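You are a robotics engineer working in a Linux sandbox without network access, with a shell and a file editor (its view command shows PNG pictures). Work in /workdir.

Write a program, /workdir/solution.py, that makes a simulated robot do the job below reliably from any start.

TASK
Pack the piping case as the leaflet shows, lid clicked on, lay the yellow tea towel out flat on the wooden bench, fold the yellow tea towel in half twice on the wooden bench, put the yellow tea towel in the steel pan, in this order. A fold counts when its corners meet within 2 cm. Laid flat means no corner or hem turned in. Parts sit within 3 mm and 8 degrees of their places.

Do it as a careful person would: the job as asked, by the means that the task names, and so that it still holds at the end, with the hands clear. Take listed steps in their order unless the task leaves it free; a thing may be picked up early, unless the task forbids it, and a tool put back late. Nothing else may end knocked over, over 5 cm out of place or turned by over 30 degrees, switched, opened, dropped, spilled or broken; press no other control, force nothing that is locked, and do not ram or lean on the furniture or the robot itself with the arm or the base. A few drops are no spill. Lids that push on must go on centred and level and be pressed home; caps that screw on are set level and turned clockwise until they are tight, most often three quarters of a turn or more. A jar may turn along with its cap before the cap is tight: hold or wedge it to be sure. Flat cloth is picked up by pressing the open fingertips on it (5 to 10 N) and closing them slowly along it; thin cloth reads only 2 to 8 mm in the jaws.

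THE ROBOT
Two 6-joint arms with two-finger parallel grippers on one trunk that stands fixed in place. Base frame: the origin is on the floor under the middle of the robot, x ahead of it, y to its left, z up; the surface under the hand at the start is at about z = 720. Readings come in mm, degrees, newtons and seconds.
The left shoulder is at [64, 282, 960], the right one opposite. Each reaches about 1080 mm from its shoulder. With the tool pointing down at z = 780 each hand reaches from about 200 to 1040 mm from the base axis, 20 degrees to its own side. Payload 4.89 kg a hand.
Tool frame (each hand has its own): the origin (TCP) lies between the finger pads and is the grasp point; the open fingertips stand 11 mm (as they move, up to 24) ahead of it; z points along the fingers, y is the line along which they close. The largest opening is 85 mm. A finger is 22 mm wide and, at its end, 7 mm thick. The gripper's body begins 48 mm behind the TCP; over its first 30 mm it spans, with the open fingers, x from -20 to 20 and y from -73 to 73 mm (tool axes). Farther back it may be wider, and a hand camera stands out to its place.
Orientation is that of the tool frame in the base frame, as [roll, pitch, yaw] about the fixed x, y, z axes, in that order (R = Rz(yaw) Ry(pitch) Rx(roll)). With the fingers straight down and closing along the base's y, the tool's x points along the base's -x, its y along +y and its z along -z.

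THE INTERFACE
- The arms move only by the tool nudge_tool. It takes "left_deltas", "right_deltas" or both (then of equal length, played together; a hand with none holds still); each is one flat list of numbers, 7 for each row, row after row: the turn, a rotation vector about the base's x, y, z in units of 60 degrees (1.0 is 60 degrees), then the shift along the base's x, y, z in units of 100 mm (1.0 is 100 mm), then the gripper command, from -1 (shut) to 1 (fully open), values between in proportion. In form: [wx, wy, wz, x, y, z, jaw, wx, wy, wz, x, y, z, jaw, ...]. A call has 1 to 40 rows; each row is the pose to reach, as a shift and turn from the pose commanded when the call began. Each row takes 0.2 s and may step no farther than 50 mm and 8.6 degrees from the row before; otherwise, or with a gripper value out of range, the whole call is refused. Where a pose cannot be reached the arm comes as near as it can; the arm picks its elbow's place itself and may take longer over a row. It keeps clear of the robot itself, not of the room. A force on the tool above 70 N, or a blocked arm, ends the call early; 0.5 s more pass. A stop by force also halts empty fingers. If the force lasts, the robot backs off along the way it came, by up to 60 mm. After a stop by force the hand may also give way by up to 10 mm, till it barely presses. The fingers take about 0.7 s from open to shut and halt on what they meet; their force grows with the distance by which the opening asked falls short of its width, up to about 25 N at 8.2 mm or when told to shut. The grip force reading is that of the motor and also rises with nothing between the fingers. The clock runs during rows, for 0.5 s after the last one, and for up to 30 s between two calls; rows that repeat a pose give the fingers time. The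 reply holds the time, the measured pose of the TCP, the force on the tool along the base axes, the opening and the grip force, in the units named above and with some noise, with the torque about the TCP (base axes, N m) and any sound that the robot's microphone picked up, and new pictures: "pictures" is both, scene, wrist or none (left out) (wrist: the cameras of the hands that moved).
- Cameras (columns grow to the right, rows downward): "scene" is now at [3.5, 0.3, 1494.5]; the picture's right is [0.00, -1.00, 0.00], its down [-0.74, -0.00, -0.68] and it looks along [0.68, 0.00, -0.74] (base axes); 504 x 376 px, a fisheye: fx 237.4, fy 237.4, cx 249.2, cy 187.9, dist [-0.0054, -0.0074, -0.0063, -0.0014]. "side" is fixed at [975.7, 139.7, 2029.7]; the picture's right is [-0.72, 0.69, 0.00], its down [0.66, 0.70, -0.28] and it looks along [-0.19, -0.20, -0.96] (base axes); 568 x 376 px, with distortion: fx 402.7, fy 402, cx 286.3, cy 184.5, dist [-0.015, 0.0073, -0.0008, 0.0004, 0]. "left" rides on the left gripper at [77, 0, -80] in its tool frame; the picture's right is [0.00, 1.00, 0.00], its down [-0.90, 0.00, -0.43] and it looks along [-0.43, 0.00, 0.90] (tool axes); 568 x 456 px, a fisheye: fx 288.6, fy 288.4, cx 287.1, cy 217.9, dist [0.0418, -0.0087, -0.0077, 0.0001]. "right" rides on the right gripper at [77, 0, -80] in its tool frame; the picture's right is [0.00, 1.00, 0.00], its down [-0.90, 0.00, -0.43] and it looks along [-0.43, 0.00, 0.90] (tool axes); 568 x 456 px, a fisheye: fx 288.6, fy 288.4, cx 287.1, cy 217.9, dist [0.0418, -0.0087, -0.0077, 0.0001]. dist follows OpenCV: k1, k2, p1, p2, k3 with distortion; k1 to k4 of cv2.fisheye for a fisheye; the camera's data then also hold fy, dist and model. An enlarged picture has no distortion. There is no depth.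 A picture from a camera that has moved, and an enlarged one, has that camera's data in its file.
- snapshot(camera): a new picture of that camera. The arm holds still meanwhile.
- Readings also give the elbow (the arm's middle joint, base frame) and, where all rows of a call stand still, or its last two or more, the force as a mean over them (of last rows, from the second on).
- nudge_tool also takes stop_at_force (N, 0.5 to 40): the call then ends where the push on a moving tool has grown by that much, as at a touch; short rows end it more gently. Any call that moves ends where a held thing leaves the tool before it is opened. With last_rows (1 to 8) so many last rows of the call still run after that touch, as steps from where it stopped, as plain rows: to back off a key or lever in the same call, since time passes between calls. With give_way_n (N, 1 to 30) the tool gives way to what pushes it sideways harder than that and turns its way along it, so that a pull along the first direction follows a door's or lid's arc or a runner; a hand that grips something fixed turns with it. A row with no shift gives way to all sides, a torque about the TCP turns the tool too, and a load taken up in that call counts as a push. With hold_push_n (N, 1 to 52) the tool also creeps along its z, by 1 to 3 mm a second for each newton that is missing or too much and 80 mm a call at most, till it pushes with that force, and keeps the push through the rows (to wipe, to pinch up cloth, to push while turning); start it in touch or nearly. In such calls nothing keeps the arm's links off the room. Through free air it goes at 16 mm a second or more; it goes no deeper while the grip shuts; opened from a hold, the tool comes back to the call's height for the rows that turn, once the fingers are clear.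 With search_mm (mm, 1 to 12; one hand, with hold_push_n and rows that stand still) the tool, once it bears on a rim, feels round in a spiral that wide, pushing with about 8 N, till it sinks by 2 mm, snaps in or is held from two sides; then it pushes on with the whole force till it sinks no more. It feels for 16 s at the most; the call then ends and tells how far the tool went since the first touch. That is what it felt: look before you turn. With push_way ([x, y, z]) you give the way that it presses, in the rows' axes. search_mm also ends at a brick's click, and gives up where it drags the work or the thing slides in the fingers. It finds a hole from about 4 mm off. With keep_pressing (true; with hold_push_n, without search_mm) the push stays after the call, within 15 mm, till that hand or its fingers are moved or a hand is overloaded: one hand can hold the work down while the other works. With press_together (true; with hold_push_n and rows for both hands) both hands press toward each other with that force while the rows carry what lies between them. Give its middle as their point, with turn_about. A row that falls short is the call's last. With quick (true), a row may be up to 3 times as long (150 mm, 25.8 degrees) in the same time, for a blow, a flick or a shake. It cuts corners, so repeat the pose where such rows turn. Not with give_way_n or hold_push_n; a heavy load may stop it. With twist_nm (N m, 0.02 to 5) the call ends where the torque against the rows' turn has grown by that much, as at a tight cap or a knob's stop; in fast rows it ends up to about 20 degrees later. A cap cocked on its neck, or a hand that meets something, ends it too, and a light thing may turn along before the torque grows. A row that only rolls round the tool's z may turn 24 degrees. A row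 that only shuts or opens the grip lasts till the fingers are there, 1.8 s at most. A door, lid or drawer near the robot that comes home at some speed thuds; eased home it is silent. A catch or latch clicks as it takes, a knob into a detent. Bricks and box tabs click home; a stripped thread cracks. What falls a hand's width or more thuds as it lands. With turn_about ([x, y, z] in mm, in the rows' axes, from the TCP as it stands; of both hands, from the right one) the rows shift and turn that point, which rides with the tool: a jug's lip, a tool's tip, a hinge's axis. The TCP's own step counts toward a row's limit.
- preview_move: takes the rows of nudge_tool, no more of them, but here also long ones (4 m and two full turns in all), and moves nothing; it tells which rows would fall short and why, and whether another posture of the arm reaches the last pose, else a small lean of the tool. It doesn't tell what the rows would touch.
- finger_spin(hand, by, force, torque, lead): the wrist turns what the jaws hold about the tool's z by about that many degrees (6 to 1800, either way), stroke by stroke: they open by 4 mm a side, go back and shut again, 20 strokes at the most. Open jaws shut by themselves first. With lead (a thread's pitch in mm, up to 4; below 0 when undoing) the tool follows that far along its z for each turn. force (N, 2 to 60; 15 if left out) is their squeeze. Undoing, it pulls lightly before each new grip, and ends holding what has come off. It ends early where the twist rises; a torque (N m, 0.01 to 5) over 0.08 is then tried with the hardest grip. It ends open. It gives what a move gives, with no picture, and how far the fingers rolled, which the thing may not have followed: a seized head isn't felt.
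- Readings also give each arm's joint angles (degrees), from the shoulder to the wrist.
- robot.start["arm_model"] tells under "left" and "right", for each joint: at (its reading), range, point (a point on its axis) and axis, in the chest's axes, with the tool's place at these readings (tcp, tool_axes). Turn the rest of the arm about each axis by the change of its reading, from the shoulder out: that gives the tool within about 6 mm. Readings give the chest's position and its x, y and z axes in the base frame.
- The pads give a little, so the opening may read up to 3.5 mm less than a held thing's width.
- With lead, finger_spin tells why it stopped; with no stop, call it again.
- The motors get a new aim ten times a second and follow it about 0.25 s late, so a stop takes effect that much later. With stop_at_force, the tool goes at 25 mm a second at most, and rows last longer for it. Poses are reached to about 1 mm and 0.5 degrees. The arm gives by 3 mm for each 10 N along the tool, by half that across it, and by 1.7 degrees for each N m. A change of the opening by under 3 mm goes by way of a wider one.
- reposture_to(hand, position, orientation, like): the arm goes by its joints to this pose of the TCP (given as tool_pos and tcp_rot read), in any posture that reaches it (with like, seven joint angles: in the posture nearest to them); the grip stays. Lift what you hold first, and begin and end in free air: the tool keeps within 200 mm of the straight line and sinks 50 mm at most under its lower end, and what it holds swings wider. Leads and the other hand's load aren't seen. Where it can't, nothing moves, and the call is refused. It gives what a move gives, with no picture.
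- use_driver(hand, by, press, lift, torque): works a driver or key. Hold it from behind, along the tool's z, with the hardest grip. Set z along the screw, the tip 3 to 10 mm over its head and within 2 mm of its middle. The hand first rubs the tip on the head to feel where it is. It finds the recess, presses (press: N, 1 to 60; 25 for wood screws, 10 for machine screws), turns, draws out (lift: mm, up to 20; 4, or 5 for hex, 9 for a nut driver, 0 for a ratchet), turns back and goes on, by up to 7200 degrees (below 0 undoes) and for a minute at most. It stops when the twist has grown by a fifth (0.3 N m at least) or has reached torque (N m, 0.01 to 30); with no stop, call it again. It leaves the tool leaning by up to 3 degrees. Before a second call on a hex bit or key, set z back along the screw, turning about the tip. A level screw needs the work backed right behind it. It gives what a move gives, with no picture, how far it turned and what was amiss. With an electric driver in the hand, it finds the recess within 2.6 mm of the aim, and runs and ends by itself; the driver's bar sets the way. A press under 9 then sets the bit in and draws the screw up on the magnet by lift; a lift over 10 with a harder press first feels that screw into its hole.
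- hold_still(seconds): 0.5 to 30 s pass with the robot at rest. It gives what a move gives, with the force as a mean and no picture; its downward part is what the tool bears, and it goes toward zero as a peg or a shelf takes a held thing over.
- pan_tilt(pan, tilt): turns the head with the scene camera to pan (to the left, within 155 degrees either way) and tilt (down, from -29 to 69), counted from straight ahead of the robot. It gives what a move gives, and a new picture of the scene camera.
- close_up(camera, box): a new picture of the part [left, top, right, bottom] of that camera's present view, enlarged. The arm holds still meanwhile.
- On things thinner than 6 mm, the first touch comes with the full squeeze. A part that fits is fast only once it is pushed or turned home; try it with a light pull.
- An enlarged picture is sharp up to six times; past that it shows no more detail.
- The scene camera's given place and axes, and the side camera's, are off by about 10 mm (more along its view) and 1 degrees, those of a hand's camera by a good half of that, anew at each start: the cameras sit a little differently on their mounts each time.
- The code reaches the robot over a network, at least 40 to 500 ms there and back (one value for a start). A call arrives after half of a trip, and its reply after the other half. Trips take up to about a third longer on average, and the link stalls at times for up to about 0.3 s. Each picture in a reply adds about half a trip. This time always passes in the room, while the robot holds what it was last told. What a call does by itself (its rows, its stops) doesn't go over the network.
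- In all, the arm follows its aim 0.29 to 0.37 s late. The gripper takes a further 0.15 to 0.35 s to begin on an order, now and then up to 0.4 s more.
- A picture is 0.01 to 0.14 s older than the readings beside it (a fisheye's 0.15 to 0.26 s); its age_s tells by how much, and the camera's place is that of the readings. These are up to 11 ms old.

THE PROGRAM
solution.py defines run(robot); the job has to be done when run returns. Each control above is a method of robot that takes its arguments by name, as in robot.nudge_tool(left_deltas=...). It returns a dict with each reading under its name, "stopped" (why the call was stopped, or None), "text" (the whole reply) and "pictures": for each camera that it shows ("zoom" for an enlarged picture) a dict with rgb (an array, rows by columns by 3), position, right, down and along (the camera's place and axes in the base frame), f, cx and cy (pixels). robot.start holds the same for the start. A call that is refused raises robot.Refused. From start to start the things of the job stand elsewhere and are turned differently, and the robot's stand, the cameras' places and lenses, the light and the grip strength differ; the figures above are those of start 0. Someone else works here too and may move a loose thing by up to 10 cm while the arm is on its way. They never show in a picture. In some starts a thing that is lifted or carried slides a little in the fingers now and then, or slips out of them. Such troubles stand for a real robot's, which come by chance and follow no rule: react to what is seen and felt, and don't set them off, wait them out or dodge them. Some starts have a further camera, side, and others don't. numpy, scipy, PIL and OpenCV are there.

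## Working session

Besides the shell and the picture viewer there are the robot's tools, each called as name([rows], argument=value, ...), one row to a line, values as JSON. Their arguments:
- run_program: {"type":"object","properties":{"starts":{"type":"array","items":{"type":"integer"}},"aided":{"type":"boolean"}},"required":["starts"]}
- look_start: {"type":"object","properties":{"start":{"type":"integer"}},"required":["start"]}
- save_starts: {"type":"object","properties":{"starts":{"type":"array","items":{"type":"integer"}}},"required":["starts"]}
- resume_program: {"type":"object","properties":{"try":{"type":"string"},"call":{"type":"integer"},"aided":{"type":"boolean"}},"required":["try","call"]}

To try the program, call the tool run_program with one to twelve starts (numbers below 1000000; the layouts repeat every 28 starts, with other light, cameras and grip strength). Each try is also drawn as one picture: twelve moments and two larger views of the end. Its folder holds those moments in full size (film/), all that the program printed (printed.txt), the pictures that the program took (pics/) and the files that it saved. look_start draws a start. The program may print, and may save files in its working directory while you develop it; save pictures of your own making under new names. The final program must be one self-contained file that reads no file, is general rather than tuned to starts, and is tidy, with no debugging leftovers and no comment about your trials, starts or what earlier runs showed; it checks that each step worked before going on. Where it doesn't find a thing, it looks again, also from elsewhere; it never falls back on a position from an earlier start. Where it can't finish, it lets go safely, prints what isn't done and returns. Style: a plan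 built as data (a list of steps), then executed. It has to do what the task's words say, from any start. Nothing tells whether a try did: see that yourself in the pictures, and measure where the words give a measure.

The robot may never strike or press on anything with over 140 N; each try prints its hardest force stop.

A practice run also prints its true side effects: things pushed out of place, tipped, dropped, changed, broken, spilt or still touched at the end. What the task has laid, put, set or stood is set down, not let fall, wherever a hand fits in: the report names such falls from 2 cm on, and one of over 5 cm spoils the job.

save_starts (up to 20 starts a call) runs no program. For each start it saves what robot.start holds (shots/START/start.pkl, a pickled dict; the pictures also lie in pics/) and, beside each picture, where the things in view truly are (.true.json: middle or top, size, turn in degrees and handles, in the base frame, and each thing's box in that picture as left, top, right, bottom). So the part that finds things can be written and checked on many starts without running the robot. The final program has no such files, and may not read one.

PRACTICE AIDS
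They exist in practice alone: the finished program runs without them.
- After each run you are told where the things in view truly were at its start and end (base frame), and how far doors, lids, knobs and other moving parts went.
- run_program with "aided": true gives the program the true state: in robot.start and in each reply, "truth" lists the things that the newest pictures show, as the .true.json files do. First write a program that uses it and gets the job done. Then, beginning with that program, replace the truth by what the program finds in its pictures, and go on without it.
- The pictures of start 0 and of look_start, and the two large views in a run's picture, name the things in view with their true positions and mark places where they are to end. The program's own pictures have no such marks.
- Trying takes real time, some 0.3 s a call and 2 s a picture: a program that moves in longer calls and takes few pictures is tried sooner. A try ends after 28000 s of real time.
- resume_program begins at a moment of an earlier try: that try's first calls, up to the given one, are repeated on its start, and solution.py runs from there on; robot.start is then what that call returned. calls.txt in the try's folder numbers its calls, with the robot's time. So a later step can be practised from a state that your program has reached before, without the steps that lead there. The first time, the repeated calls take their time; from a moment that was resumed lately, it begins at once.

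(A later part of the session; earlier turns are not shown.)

View /workdir/view/a.png

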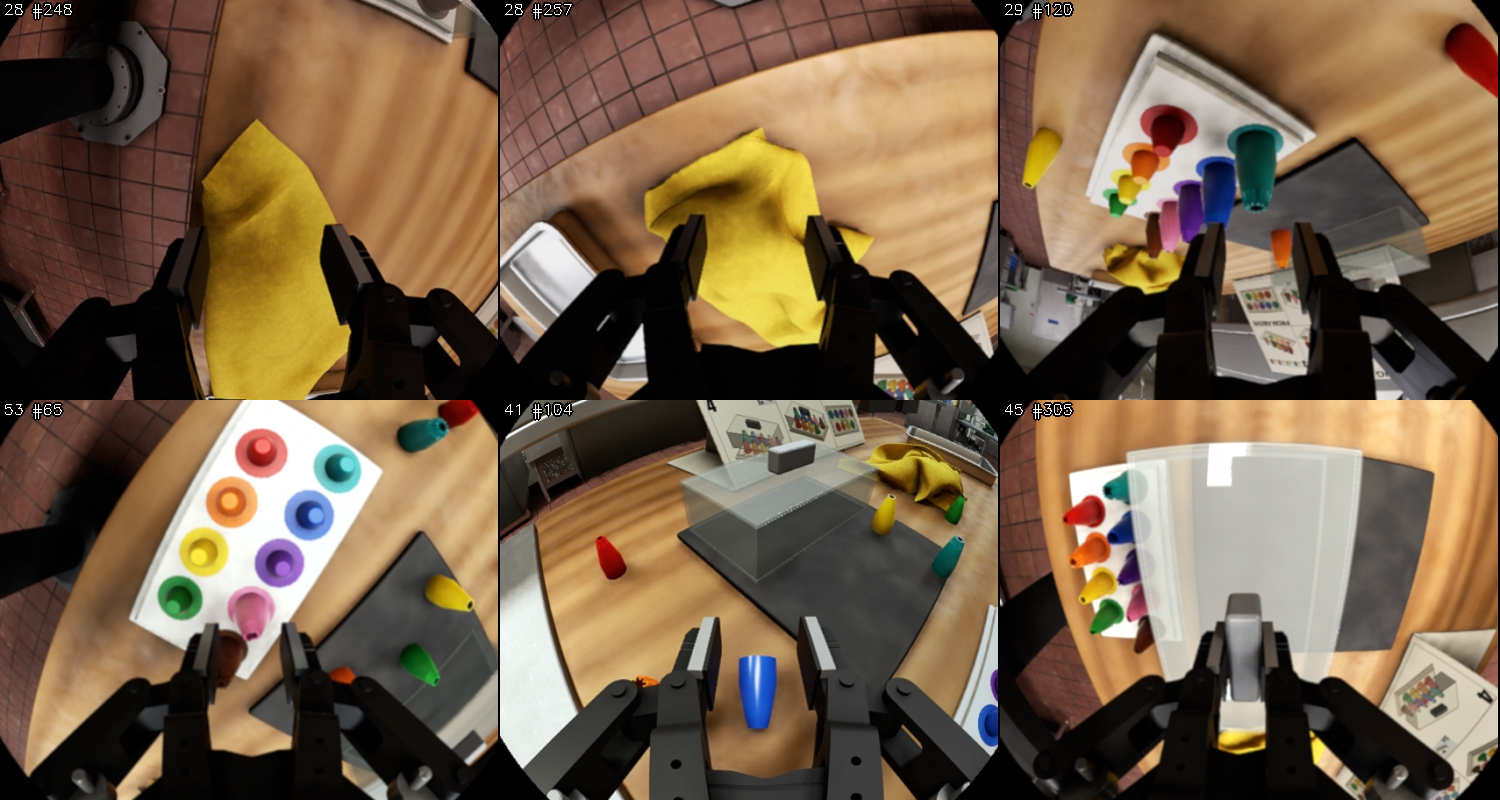

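```bash
cd /workdir && wc -l src/*.py exp/*.py dev/*.py
```

```text
   130 src/a_base.py
    71 src/b_kin.py
   115 src/c_body.py
   241 src/d_rig.py
   154 src/e_cam.py
   145 src/f_fit.py
   112 src/f_outline.py
   418 src/g_survey.py
   487 src/h_case.py
   271 src/i_plan.py
   171 src/j_hands.py
   324 src/k_towel.py
    54 src/z_plan.py
    21 exp/c1.py
    21 exp/c2.py
    42 exp/d1.py
    93 exp/e0lib.py
    18 exp/e1.py
    19 exp/e2.py
    18 exp/e3.py
    18 exp/e4.py
    55 exp/e5.py
    17 exp/e6.py
    37 exp/f0.py
    27 exp/f1.py
    20 exp/f2.py
    15 exp/f3.py
    23 exp/f4.py
    27 exp/f5.py
    28 exp/f6.py
    37 exp/f7.py
    25 exp/f8.py
    23 exp/f9.py
    14 exp/full.py
    28 exp/rec.py
     6 dev/build.py
    37 dev/colstat.py
    13 dev/lay.py
    25 dev/lib.py
    17 dev/mont.py
    35 dev/room.py
    17 dev/t_clamp.py
    20 dev/t_geo.py
    77 dev/t_kin.py
    34 dev/t_sur.py
    21 dev/t_tip.py
    28 dev/t_tips.py
     7 dev/truth.py
    17 dev/watch.py
  3673 total
```

```bash
cd /workdir && cat src/a_base.py src/b_kin.py src/c_body.py
```

```text
import contextlib
import copy
import functools
import itertools
import math
import time
from dataclasses import dataclass, field, replace

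import cv2
import numpy as np
from scipy import ndimage
from scipy.optimize import least_squares, linear_sum_assignment
from scipy.spatial.distance import cdist
from scipy.spatial.transform import Rotation

HANDS = ("left", "right")
UP = np.array([0.0, 0.0, 1.0])
FULL_OPENING = 85.0


class Failed(Exception):
    """A step could not be done."""


# ---------------------------------------------------------------- geometry

def unit(v):
    v = np.asarray(v, float)
    return v / max(np.linalg.norm(v), 1e-9)


def dist(a, b):
    return float(np.linalg.norm(np.asarray(a, float) - np.asarray(b, float)))


def wrap(angle, period=360.0):
    return (angle + period / 2) % period - period / 2


def ramp(x, zero, one):
    return np.clip((x - zero) / (one - zero), 0, 1)


def heading(angle):
    return np.array([math.cos(math.radians(angle)), math.sin(math.radians(angle)), 0.0])


def bearing(v):
    return math.degrees(math.atan2(v[1], v[0]))


def at_height(xy, z):
    return np.array([xy[0], xy[1], z], float)


def turn(axis, angle):
    return rotation(unit(axis) * angle)


def turn_between(r0, r1):
    """Rotation vector in degrees, in base axes, that takes r0 to r1."""
    return Rotation.from_matrix(r1 @ r0.T).as_rotvec(degrees=True)


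def rotation(vector):
    return Rotation.from_rotvec(vector, degrees=True).as_matrix()


def tilt_of(axis):
    return math.degrees(math.acos(np.clip(axis[2], -1, 1)))


def pointing_down(yaw, lean=0.0):
    """Tool axes with the camera looking along `yaw`; a positive lean swings the fingers that way."""
    return turn(UP, yaw) @ turn([0, 1, 0], -lean) @ np.diag([-1.0, 1.0, -1.0])


def finger_reach(opening):
    """How far the fingertips stand ahead of the TCP."""
    return 24.0 - 13.2 * (max(opening - 12.0, 0.0) / 73.0) ** 2.2


@dataclass
class Pose:
    p: np.ndarray
    r: np.ndarray

    def shifted(self, by):
        return Pose(self.p + np.asarray(by, float), self.r)

    def advanced(self, by):
        return Pose(self.p + self.r[:, 2] * by, self.r)

    def toward(self, other, share):
        return Pose(self.p + (other.p - self.p) * share, rotation(turn_between(self.r, other.r) * share) @ self.r)

    def carrying(self, inner):
        """The pose that `inner`, given in this frame, has in the base frame."""
        return Pose(self.to_base(inner.p), self.r @ inner.r)

    def inverse(self):
        return Pose(-self.p @ self.r, self.r.T)

    def to_base(self, points):
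        return np.asarray(points, float) @ self.r.T + self.p

    def to_local(self, points):
        return (np.asarray(points, float) - self.p) @ self.r


def level_frame(point, yaw):
    return Pose(np.array(point, float), np.column_stack([heading(yaw), heading(yaw + 90), UP]))


def stacked(poses):
    return np.array([q.p for q in poses]), np.array([q.r for q in poses])


def line(start, goal, step=15.0):
    """Closely spaced poses after start, up to goal."""
    count = int(max(dist(start.p, goal.p) / step, np.linalg.norm(turn_between(start.r, goal.r)) / 5)) + 1
    return [start.toward(goal, (k + 1) / count) for k in range(count)]


def other(hand):
    return HANDS[1 - HANDS.index(hand)]


def circle(radius, z=0.0, count=24):
    return np.array([at_height(heading(360 * k / count) * radius, z) for k in range(count)])
# ---------------------------------------------------------------- the arms' kinematics

class Arm:
    """Closed-form kinematics of one arm, elbow up and wrist outward as it starts."""

    UPPER, FORE, OFFSET, WRIST, TOOL = 425.0, 392.0, 134.0, 100.0, 242.0
    JOINT_MARGIN = np.array([3.0, 3.0, 12.0, 4.0, 3.0, 3.0])
    WRIST_BEND = (18.0, 158.0)

    def __init__(self, hand, start):
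        model = start["arm_model"][hand]
        self.mirror = np.array([1.0, 1.0 if hand == "left" else -1.0, 1.0])
        self.base = np.array(start["chest position"]) + model["point"][0]
        ranges = np.delete(np.array(model["range"]), 2, axis=0)
        self.low = ranges[:, 0] + self.JOINT_MARGIN
        self.high = ranges[:, 1] - self.JOINT_MARGIN
        self.low[4], self.high[4] = self.WRIST_BEND

    def solve(self, p, r):
        """For n poses: joint angles (n, 6), whether each is within reach, and the joints' places (n, 6, 3)."""
        x, z = r[:, :, 0] * self.mirror, r[:, :, 2] * self.mirror
        wrist = (p - self.base) * self.mirror - self.TOOL * z
        span = np.maximum(np.hypot(wrist[:, 0], wrist[:, 1]), 1.0)
        swing = np.arctan2(wrist[:, 1], wrist[:, 0]) + np.arcsin(np.minimum(self.OFFSET / span, 1.0))
        out = np.stack([np.cos(swing), np.sin(swing), 0 * swing], 1)
        side = np.cross(UP, out)
        link = np.cross(z, side)
        link /= np.maximum(np.linalg.norm(link, axis=1, keepdims=True), 1e-9)
        knuckle = wrist - self.WRIST * link + self.OFFSET * side
        ahead, above = np.sum(knuckle * out, 1), knuckle[:, 2]
        cosine = (ahead ** 2 + above ** 2 - self.UPPER ** 2 - self.FORE ** 2) / (2 * self.UPPER * self.FORE)
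        bend = np.arccos(np.clip(cosine, -1, 1))
        rise = np.arctan2(ahead, above) - np.arctan2(self.FORE * np.sin(bend), self.UPPER + self.FORE * np.cos(bend))
        pitch = np.degrees(rise + bend - np.arctan2(np.sum(link * out, 1), link[:, 2])) + 90
        roll = np.arctan2(np.sum(np.cross(link, x) * z, 1), -np.sum(link * x, 1))
        joints = np.stack([-np.degrees(swing), np.degrees(rise), np.degrees(bend), wrap(pitch - 104) + 104,
                           np.degrees(np.arccos(np.clip(-np.sum(z * side, 1), -1, 1))), np.degrees(roll)], 1)
        fits = np.all((joints >= self.low) & (joints <= self.high), 1) & (span > self.OFFSET + 60)
        elbow = self.UPPER * (np.sin(rise)[:, None] * out + np.cos(rise)[:, None] * UP)
        inward = -self.OFFSET * side
        places = np.stack([inward, elbow + inward, elbow, knuckle, knuckle + inward, wrist], 1)
        return joints, fits, places * self.mirror + self.base

    def joints(self, pose):
        return self.solve(pose.p[None], pose.r[None])[0][0]

    def pose(self, joints):
        swing, rise, bend, pitch, lean, roll = joints
        out = heading(-swing)
        side = np.cross(UP, out)
        upper, fore, link = (turn(side, a) @ UP for a in (rise, rise + bend, rise + bend + 90 - pitch))
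        z = turn(link, lean) @ -side
        x = turn(-z, roll) @ -link
        p = self.UPPER * upper + self.FORE * fore - self.OFFSET * side + self.WRIST * link + self.TOOL * z
        x, z = x * self.mirror, z * self.mirror
        return Pose(p * self.mirror + self.base, np.column_stack([x, np.cross(z, x), z]))

    def fits(self, poses):
        """Which of these poses are within reach."""
        return self.solve(*stacked(poses))[1]

    def follows(self, poses):
        """Whether the arm can follow these closely spaced poses without a jump of any joint."""
        joints, fits, _ = self.solve(*stacked(poses))
        return bool(fits[1:].all() and np.abs(np.diff(joints, axis=0, prepend=joints[:1])).max() < 45)

    def swing(self, start, goal):
        """The poses passed when all joints turn evenly from start to goal."""
        first, last = self.joints(start), self.joints(goal)
        count = int(np.abs(last - first).max() / 3) + 2
        return [self.pose(first + (last - first) * s) for s in np.linspace(0, 1, count + 1)[1:-1]] + [goal]
# ---------------------------------------------------------------- keeping clear of things

@dataclass
class Box:
    pose: Pose
    size: np.ndarray

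    @staticmethod
    def standing(xy, yaw, size, floor):
        return Box(Pose(at_height(xy, floor + size[2] / 2), turn(UP, yaw)), np.array(size, float))

    @property
    def yaw(self):
        return bearing(self.pose.r[:, 0])

    @property
    def top(self):
        return self.pose.p[2] + self.size[2] / 2

    def distance(self, points):
        """Signed distance of points from the box."""
        beyond = np.abs(self.pose.to_local(points)) - self.size / 2
        return np.linalg.norm(np.maximum(beyond, 0), axis=-1) + np.minimum(beyond.max(-1), 0)

    def plan_distance(self, points):
        """Signed distance from the box's outline, seen from above."""
        beyond = np.abs((np.asarray(points)[..., :2] - self.pose.p[:2]) @ self.pose.r[:2, :2]) - self.size[:2] / 2
        return np.linalg.norm(np.maximum(beyond, 0), axis=-1) + np.minimum(beyond.max(-1), 0)

    def corners(self, margin=0.0):
        signs = np.array([[x, y, z] for x in (-1, 1) for y in (-1, 1) for z in (-1, 1)])
        return self.pose.to_base(signs * (self.size / 2 + margin))

    def outline(self, z=None):
        signs = np.array([[1, 1, 1], [-1, 1, 1], [-1, -1, 1], [1, -1, 1]])
        corners = self.pose.to_base(signs * self.size / 2)
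        if z is not None:
            corners[:, 2] = z
        return corners


class Tray(Box):
    """A box that is open at the top."""

    def distance(self, points):
        return np.maximum(super().distance(points), -self.plan_distance(points) - 10)


@dataclass
class Cone:
    """A round thing, straight up to its shoulder and tapering from there; the pose is that of its foot."""

    pose: Pose
    radius: float
    shoulder: float
    height: float
    nose: float

    @property
    def axis(self):
        return self.pose.r[:, 2]

    @property
    def middle(self):
        return self.pose.advanced(self.height / 2).p

    def distance(self, points):
        local = self.pose.to_local(points)
        aside, along = np.hypot(local[..., 0], local[..., 1]) - self.radius, local[..., 2]
        slope = math.atan2(self.radius - self.nose, self.height - self.shoulder)
        aside = np.maximum(aside, aside * math.cos(slope) + (along - self.shoulder) * math.sin(slope))
        along = np.maximum(-along, along - self.height)
        return np.hypot(np.maximum(aside, 0), np.maximum(along, 0)) + np.minimum(np.maximum(aside, along), 0)

    def plan_distance(self, points):
        spread = self.radius + self.height / 4 * np.linalg.norm(self.axis[:2])
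        return np.linalg.norm(np.asarray(points)[..., :2] - self.middle[:2], axis=-1) - spread

    def corners(self, margin=0.0):
        return self.pose.to_base(np.vstack([circle(self.radius + margin, -margin), circle(self.radius + margin, self.shoulder),
                                            circle(self.nose + margin, self.height + margin, 12)]))


def hand_spheres(opening):
    """The gripper and its camera as rows of x, y, z, radius in the tool frame."""
    end, half = finger_reach(opening), opening / 2
    finger = [(x, half + 3.5, end - 4.5, 4.5) for x in (-7, 0, 7)]
    finger += [(x, half + y, end - back, r) for x in (-6, 6) for y, back, r in ((5, 16, 5.5), (6, 29, 6.5))]
    finger += [(0, half + 9, end - 45, 12), (0, 22 + 0.8 * half, end - 62, 16), (0, 41 + 0.36 * half, -70, 20),
               (0, 14, -72, 23), (22, 18, -94, 24), (-22, 18, -94, 24)]
    camera = [(80, 9, -88, 19), (80, -9, -88, 19), (52, 0, -104, 16)]
    stem = [(0, 0, -108, 38), (0, 0, -140, 39), (0, 0, -172, 40), (0, 0, -205, 42)]
    return np.array(finger + [(x, -y, z, r) for x, y, z, r in finger] + camera + stem, float)


def body_spheres(arm, poses, opening, load=()):
    """Centres (poses, spheres, 3) and radii of a whole arm; `load` holds spheres that ride with the tool."""
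    p, r = stacked(poses)
    riding = np.vstack([hand_spheres(opening), np.reshape(load, (-1, 4))])
    centres, radii = [np.einsum("nij,sj->nsi", r, riding[:, :3]) + p[:, None]], [riding[:, 3]]
    places = arm.solve(p, r)[2]
    for first, last, shares, radius in ((0, 1, np.linspace(0, 1, 7), 66), (2, 3, np.linspace(0, 1, 9), 50),
                                        (3, 4, (0.4, 0.8, 1.15), 46), (4, 5, (0.5, 1.0, 1.2), 46)):
        for share in shares:
            centres.append(places[:, None, first] * (1 - share) + places[:, None, last] * share)
            radii.append([radius])
    return np.concatenate(centres, 1), np.concatenate(radii)


def gap_between(first, second):
    """For each pose, the least gap between two sets of spheres, leaving out the small ones."""
    (a, ra), (b, rb) = first, second
    a, ra, b, rb = a[:, ra > 6], ra[ra > 6], b[:, rb > 6], rb[rb > 6]
    squares = np.sum(a * a, 2)[:, :, None] + np.sum(b * b, 2)[:, None] - 2 * a @ b.transpose(0, 2, 1)
    return (np.sqrt(np.maximum(squares, 0)) - ra[:, None] - rb).min((1, 2))
```

```bash
cd /workdir && cat src/d_rig.py src/e_cam.py
```

```text
# ---------------------------------------------------------------- moving the robot

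class Dropped(Failed):
    """What a hand held has left it."""


class Blocked(Failed):
    """A move is not possible, or did not get to its end."""


@dataclass
class Outcome:
    touched: bool
    sounds: str


class Rig:
    """The robot's controls, with a record of where its arms are and what they have to keep clear of."""

    ARM_GAP = 14.0

    def __init__(self, robot):
        self.robot = robot
        self.reading = robot.start
        self.arms = {hand: Arm(hand, robot.start) for hand in HANDS}
        self.opening = {hand: self.width(hand) if self.width(hand) > 8 else 0.0 for hand in HANDS}
        self.mounts = {camera: np.zeros(6) for camera in HANDS + ("scene",)}
        self.floor = 720.0
        chest = np.array(robot.start["chest position"])
        self.things = {"trunk": Box(Pose(chest + [-40, 0, 0], np.eye(3)), np.array([200.0, 200.0, 1300.0]))}

    # ---- readings

    def pose(self, hand):
        axes = Rotation.from_euler("xyz", self.reading[hand + "_tcp_rot"], degrees=True).as_matrix()
        return Pose(np.array(self.reading[hand + "_tool_pos"], float), axes)

    def fingertips(self, hand):
        return self.pose(hand).advanced(finger_reach(self.width(hand))).p

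    def width(self, hand):
        return float(self.reading[hand + "_gripper_width"])

    def squeeze(self, hand):
        return float(self.reading[hand + "_finger_force"])

    def spread(self, hand):
        """How far apart the fingers are, or are about to be."""
        return max(self.opening[hand], self.width(hand))

    def force(self, hand):
        return np.array(self.reading.get(hand + "_mean force", self.reading[hand + "_ft_force"]), float)

    def picture(self, camera):
        return self.robot.snapshot(camera=camera)["pictures"][camera]

    def look(self, camera):
        """A new picture, with the robot's own parts marked as hidden."""
        return self.view_of(camera, self.picture(camera))

    def close_up(self, camera, box, masked=True):
        reply = self.robot.close_up(camera=camera, box=[int(round(v)) for v in box])
        return self.view_of(camera, reply["pictures"]["zoom"], masked)

    def view_of(self, camera, picture, masked=True):
        view = View(camera, picture, self.mounts[camera])
        for hand in HANDS:
            centres, radii = body_spheres(self.arms[hand], [self.pose(hand)], self.width(hand))
            view.hide(centres[0], radii)
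        if masked and camera in HANDS:
            view.hide_gripper(self.pose(camera), self.width(camera), 1.5 if self.mounts[camera].any() else 8.0)
        return view

    # ---- what is in the way

    def clearance(self, hand, poses, opening=None, load=(), ignore=()):
        """For each pose, the least gap between the arm and the room."""
        opening = self.spread(hand) if opening is None else opening
        centres, radii = body_spheres(self.arms[hand], poses, opening, load)
        gaps = centres[..., 2] - self.floor
        if "bench" in ignore:
            gaps = np.where(radii > 7, gaps, np.inf)
        for name, box in self.things.items():
            if name not in ignore:
                gaps = np.minimum(gaps, box.distance(centres))
        return (gaps - radii).min(1)

    def arm_gap(self, tracks):
        """For each row of the hands' tracks, the gap between the arms; a hand without a track stands still."""
        return gap_between(*(body_spheres(self.arms[hand], tracks.get(hand, [self.pose(hand)]), self.spread(hand))
                             for hand in HANDS))

    # ---- moves

    def play(self, rows, **options):
        """Sends rows of (pose, opening) for one hand or both, in as many calls as it takes."""
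        origin = {hand: self.pose(hand) for hand in rows}
        count, done, sounds = len(next(iter(rows.values()))), 0, ""
        while done < count:
            first, done = done, done + 1
            while done < min(count, first + 40) and all(
                    np.linalg.norm(turn_between(origin[hand].r, rows[hand][done][0].r)) < 160 for hand in rows):
                done += 1
            deltas = {}
            for hand, track in rows.items():
                numbers = []
                for pose, opening in track[first:done]:
                    numbers += [*turn_between(origin[hand].r, pose.r) / 60, *(pose.p - origin[hand].p) / 100,
                                np.clip(2 * opening / FULL_OPENING - 1, -1, 1)]
                    self.opening[hand] = opening
                deltas[hand + "_deltas"] = [float(v) for v in numbers]
                origin[hand] = pose
            reply = self.reading = self.robot.nudge_tool(pictures="none", **deltas, **options)
            sounds += str(reply.get("heard", ""))
            stopped = reply["stopped"] or ""
            if "held thing" in stopped:
                raise Dropped(stopped)
            if "as much as was asked" in stopped or (stopped and "search_mm" in options):
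                return Outcome(True, sounds)
            if stopped or "out of reach" in reply["text"]:
                raise Blocked(stopped or "a pose was out of reach")
        return Outcome(False, sounds)

    def move(self, tracks, speed=45.0, opening=None, settle=0, **options):
        """Follows waypoints, as many for each hand, at up to `speed` mm a row, easing in and out."""
        tracks = {hand: [self.pose(hand)] + list(track) for hand, track in tracks.items()}
        legs = np.max([[max(dist(a.p, b.p) / speed, np.linalg.norm(turn_between(a.r, b.r)) / 7.5, 1e-6)
                        for a, b in zip(track, track[1:])] for track in tracks.values()], 0)
        marks = np.concatenate([[0], np.cumsum(legs)])
        easing = [0.4, 0.75] if speed > 12 and marks[-1] > 1.5 else []
        steps = easing + [1.0] * max(math.ceil(marks[-1] - 2 * sum(easing)), 0 if easing else 1) + easing[::-1]
        places = np.interp(np.cumsum(steps) / sum(steps) * marks[-1], marks, np.arange(len(marks)))
        rows = {}
        for hand, track in tracks.items():
            jaw = self.opening[hand] if opening is None else opening
            legs = np.minimum(places.astype(int), len(track) - 2)
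            rows[hand] = [(track[k].toward(track[k + 1], s - k), jaw) for k, s in zip(legs, places)]
            rows[hand] += rows[hand][-1:] * settle
        return self.play(rows, **options)

    def shift(self, hand, by, **how):
        return self.move({hand: [self.pose(hand).shifted(by)]}, **how)

    def rise(self, hands, level):
        """Lifts these hands to a level, as straight up as their arms allow."""
        self.move({hand: [self._raised(self.arms[hand], self.pose(hand), level) or self.pose(hand).advanced(-60)] for hand in hands}, 22.0)

    def jaws(self, hands, opening, over=1, wait=0, **options):
        """Opens or shuts the fingers evenly over some rows, in place."""
        return self.play({hand: [(self.pose(hand), self.opening[hand] + (opening - self.opening[hand]) * min(k / over, 1))
                                 for k in range(1, over + wait + 1)] for hand in hands}, **options)

    def route(self, hand, goal, start=None, beside=None, margin=12.0, **how):
        """A clear way to goal, as low and direct as will do, with the other hand at `beside`; None if there is none."""
        arm, start, beside = self.arms[hand], start or self.pose(hand), beside or self.pose(other(hand))
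        ends = self.clearance(hand, [start, goal], **how)
        if not arm.fits([goal])[0] or ends[1] < 0 or self.arm_gap({hand: [goal], other(hand): [beside]})[0] < self.ARM_GAP:
            return None
        detours = [(0, 0), (90, 0), (60, 120), (200, 60)]
        for (apart, aside), level in itertools.product(detours, self.floor + np.array([0, 90, 130, 180, 250, 330, 420])):
            vias = []
            for end in (start, goal):
                away = (end.advanced(-150).p - beside.advanced(-150).p) * [1, 1, 0]
                detour = (unit(away) * apart + [0, aside * arm.mirror[1], 0]) * (np.linalg.norm(away) < 450)
                vias.append(self._raised(arm, end.shifted(detour), level))
            if not all(vias):
                continue
            path = [start] + line(start, vias[0]) + arm.swing(*vias) + line(vias[1], goal)
            needed = np.minimum(margin, [min(ends[k] + 0.15 * dist(q.p, end.p) - 1 for k, end in enumerate((start, goal)))
                                         for q in path])
            if arm.follows(path) and (self.clearance(hand, path, **how) >= needed).all():
                gaps = self.arm_gap({hand: path, other(hand): [beside]})
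                if gaps.min() > min(self.ARM_GAP, gaps[0] - 2):
                    return path[1:]
        return None

    @staticmethod
    def _raised(arm, pose, level):
        """The pose lifted to a level, and drawn in or out as far as the arm needs to reach it."""
        if pose.p[2] >= level:
            return pose
        inward = unit((arm.base - pose.p) * [1, 1, 0])
        options = [Pose(at_height(pose.p + inward * by, level), pose.r) for by in (0, 20, 45, 80, 130, 200, -40, -90)]
        fits = arm.fits(options)
        return options[int(np.argmax(fits))] if fits.any() else None

    def travel(self, hand, goal, speed=45.0, opening=None, settle=0, **how):
        """Goes to goal by a clear way; the other arm, if it holds nothing, withdraws first."""
        if self.is_empty(other(hand)):
            self.park(other(hand))
        path = self.route(hand, goal, opening=max(self.spread(hand), opening or 0), **how)
        if path is None:
            raise Blocked(f"the {hand} hand has no clear way")
        self.move({hand: path}, speed, opening, settle)

    def travel_to_any(self, options, opening=None, margin=15.0, speed=45.0, **how):
        """Goes to the first of these (hand, pose) that can be reached, and tells which hand went; else None."""
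        usable = np.zeros(len(options), bool)
        for hand in HANDS:
            own = [k for k, option in enumerate(options) if option[0] == hand]
            if own:
                poses = [options[k][1] for k in own]
                usable[own] = self.arms[hand].fits(poses) & (self.clearance(hand, poses, opening, **how) > margin)
        for k in np.flatnonzero(usable)[:8]:
            try:
                self.travel(*options[k], speed, opening, settle=1, **how)
                return options[k][0]
            except Blocked:
                continue
        return None

    def look_at(self, target, distance, hands=HANDS, yaw=None, slant=0.0, aim=14.0):
        """A picture of the target from as near to this view as a hand can get; None if no hand can."""
        ranked = []
        for hand in hands:
            away = np.asarray(target) - self.arms[hand].base
            for tilt in slant + np.arange(0, 60 - slant, 8.0):
                for swing in (0, 25, -25, 50, -50, 80, -80, 115, -115, 180):
                    for farther in (1.0, 1.2, 1.5, 2.0):
                        pose = camera_pose(target, distance * farther, (bearing(away) if yaw is None else yaw) + swing, tilt, aim)
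                        cost = tilt + 0.25 * abs(swing) + 30 * farther + np.linalg.norm(away) / 25
                        ranked.append((cost, hand, pose))
        hand = self.travel_to_any([option[1:] for option in sorted(ranked, key=lambda option: option[0])], FULL_OPENING)
        return hand and self.look(hand)

    def is_empty(self, hand):
        return self.opening[hand] > 5

    def resting_pose(self, hand):
        arm = self.arms[hand]
        return Pose(arm.base + np.array([330, 170, 170]) * arm.mirror, pointing_down(20 * arm.mirror[1]))

    def is_parked(self, hand):
        return dist(self.pose(hand).p, self.resting_pose(hand).p) < 10

    def park(self, hand):
        if not self.is_parked(hand):
            path = self.route(hand, self.resting_pose(hand))
            if path is None:
                raise Blocked(f"the {hand} hand has no clear way back")
            self.move({hand: path})
# ---------------------------------------------------------------- pictures

@dataclass
class Sheet:
    """A level grid of pixels: columns along the frame's x, rows along its y."""

    frame: Pose
    size: tuple
    scale: float

    @staticmethod
    def around(centre, size, scale, yaw=0.0):
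        return Sheet(Pose(np.array(centre, float), turn(UP, yaw)), size, scale)

    @property
    def shape(self):
        return int(self.size[1] / self.scale), int(self.size[0] / self.scale)

    def to_base(self, pixels):
        flat = (np.asarray(pixels, float) - (np.array(self.shape[::-1]) - 1) / 2) * self.scale
        return self.frame.p + flat @ self.frame.r[:, :2].T

    def to_pixels(self, points):
        flat = (np.asarray(points, float)[..., :2] - self.frame.p[:2]) @ self.frame.r[:2, :2]
        return flat / self.scale + (np.array(self.shape[::-1]) - 1) / 2

    def points(self):
        return self.to_base(np.dstack(np.meshgrid(np.arange(self.shape[1]), np.arange(self.shape[0]))))


class View:
    """A picture and its camera. `mount` is the camera's measured offset from where it is said to be."""

    def __init__(self, camera, picture, mount):
        self.camera = camera
        self.rgb = np.ascontiguousarray(picture["rgb"])
        axes = np.column_stack([picture["right"], picture["down"], picture["along"]])
        self.given = Pose(np.array(picture["position"], float), Rotation.from_matrix(axes).as_matrix())
        self.focal = np.array([picture["f"], picture.get("fy", picture["f"])], float)
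        self.centre = np.array([picture["cx"], picture["cy"]], float)
        self.fisheye = np.array(picture["dist"], float) if picture.get("model") == "fisheye" else None
        self.remount(mount)
        self.hidden = np.zeros(self.rgb.shape[:2], np.uint8)
        if self.fisheye is not None:
            rows, columns = np.indices(self.hidden.shape)
            self.hidden[np.hypot(columns - self.centre[0], rows - self.centre[1]) > 1.04 * self.focal[0]] = 1
        self.hue, self.saturation, value = cv2.split(cv2.cvtColor(self.rgb.astype(np.float32) / 255, cv2.COLOR_RGB2HSV))
        timber = (abs(self.hue - 31) < 9) & (abs(self.saturation - 0.48) < 0.2) & (value > 0.4)
        plenty = timber.mean() > 0.03
        self.brightness = value / (np.median(value[timber]) if plenty else 0.78)
        self.wood_saturation = np.percentile(self.saturation[timber], 80) if plenty else 0.6

    def remount(self, mount):
        self.pose = self.given.carrying(Pose(mount[:3], rotation(mount[3:])))

    def _bent(self, angle):
        return angle * np.polyval([*self.fisheye[::-1], 1.0], angle ** 2)

    def project(self, points):
        local = self.pose.to_local(points)
        if self.fisheye is None:
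            return local[..., :2] / np.maximum(local[..., 2:], 1e-3) * self.focal + self.centre
        aside = np.maximum(np.linalg.norm(local[..., :2], axis=-1, keepdims=True), 1e-9)
        angle = np.arctan2(aside, local[..., 2:])
        return local[..., :2] / aside * np.where(angle < 1.3, self._bent(angle), 2 * angle) * self.focal + self.centre

    def rays(self, pixels):
        flat = (np.asarray(pixels, float) - self.centre) / self.focal
        if self.fisheye is None:
            local = np.concatenate([flat, np.ones_like(flat[..., :1])], -1)
        else:
            aside = np.maximum(np.linalg.norm(flat, axis=-1, keepdims=True), 1e-9)
            angles = np.linspace(0, 1.3, 400)
            angle = np.interp(aside, self._bent(angles), angles)
            local = np.concatenate([flat / aside * np.sin(angle), np.cos(angle)], -1)
        return (local / np.linalg.norm(local, axis=-1, keepdims=True)) @ self.pose.r.T

    def on_level(self, pixels, z):
        rays = self.rays(pixels)
        return self.pose.p + rays * (z - self.pose.p[2]) / np.minimum(rays[..., 2:], -1e-3)

    def cast(self, points, z):
        """Where the camera sees these points against the level z."""
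        away = np.asarray(points, float) - self.pose.p
        return self.pose.p + away * (z - self.pose.p[2]) / np.minimum(away[..., 2:], -1e-3)

    def sample(self, image, pixels, nearest=False, outside=0):
        """The image's values at any array of pixel places."""
        pixels = np.asarray(pixels, np.float32)
        grid = pixels if pixels.ndim == 3 else pixels.reshape(-1, 1, 2)
        values = cv2.remap(image, grid, None, cv2.INTER_NEAREST if nearest else cv2.INTER_LINEAR,
                           borderMode=cv2.BORDER_CONSTANT, borderValue=outside)
        return values.reshape(pixels.shape[:-1] + image.shape[2:])

    def sees(self, points):
        return self.sample(self.hidden, self.project(points), nearest=True, outside=1) == 0

    def flatten(self, sheet, image=None):
        """The picture as it would lie on the sheet, and where on the sheet it sees anything."""
        pixels = self.project(sheet.points())
        seen = self.sample(self.hidden, pixels, nearest=True, outside=1) == 0
        return self.sample(self.rgb if image is None else image, pixels), seen

    def box_around(self, points):
        """The square of pixels that holds these points, moved into the picture."""
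        pixels = self.project(points)
        low, high, limit = pixels.min(0), pixels.max(0), np.array(self.rgb.shape[1::-1]) - 1
        side = min(max((high - low).max(), limit[0] / 6), limit.min())
        corner = np.clip((low + high - side) / 2, 0, limit - side)
        return [*corner, *(corner + side)]

    def hide(self, centres, radii):
        """Marks what lies behind these spheres as hidden."""
        ring = np.stack([np.cos(np.arange(12) * np.pi / 6), np.sin(np.arange(12) * np.pi / 6)], 1)
        for centre, radius in zip(centres, radii):
            away = centre - self.pose.p
            if np.linalg.norm(away) > max(1.5 * radius, 135) and unit(away) @ self.pose.r[:, 2] > 0.3:
                across = unit(np.cross(away, self.pose.r[:, 0]))
                self._hide_hull(centre + ring @ np.array([across, unit(np.cross(away, across))]) * (1.15 * radius + 4))

    def without(self, solids):
        """The same view with these convex solids, given by their corners, marked as hidden too."""
        view = copy.copy(self)
        view.hidden = self.hidden.copy()
        for corners in solids:
            corners = corners[corners[:, 2] < self.pose.p[2] - 10]
            if len(corners) > 2:
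                rim = Rim(self, corners, 8.0)
                cv2.fillPoly(view.hidden, [np.clip(self.project(rim.points), -3000, 3000).astype(np.int32)], 1)
        return view

    def hide_gripper(self, tool, opening, slack):
        """Marks what lies behind the camera's own gripper as hidden."""
        end, half = finger_reach(opening), opening / 2
        for side in (-1, 1):
            stations = [(12 + slack, half - slack, half + 8 + slack, end + slack),
                        (12 + slack, half - slack, half + 17 + slack, end - 36),
                        (20 + slack, 0.6 * half - slack, 38 + 0.9 * half, end - 62), (23, 0, 64 + 0.4 * half, -75)]
            for pair in zip(stations, stations[1:]):
                self._hide_hull(tool.to_base([(x * s, y * side, z) for x, inner, outer, z in pair
                                              for s in (-1, 1) for y in (inner, outer)]))
        self._hide_hull(tool.to_base([(x, y, z) for x in (-22, 22) for y in (-34, 34) for z in (-48, -75)]))

    def _hide_hull(self, points):
        pixels = np.clip(self.project(points), -3000, 3000).astype(np.int32)
        cv2.fillConvexPoly(self.hidden, cv2.convexHull(pixels), 1)


def camera_pose(target, distance, yaw, slant=0.0, aim=14.0):
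    """The tool pose from which its camera sees `target` that far away, `slant` degrees off straight down
    toward `yaw`, and `aim` degrees above the picture's middle, well clear of the fingers."""
    axes = pointing_down(yaw, slant + aim - 25.5)
    sight = heading(yaw) * math.sin(math.radians(slant)) - UP * math.cos(math.radians(slant))
    return Pose(np.asarray(target, float) - sight * distance - axes @ [77.0, 0.0, -80.0], axes)
```

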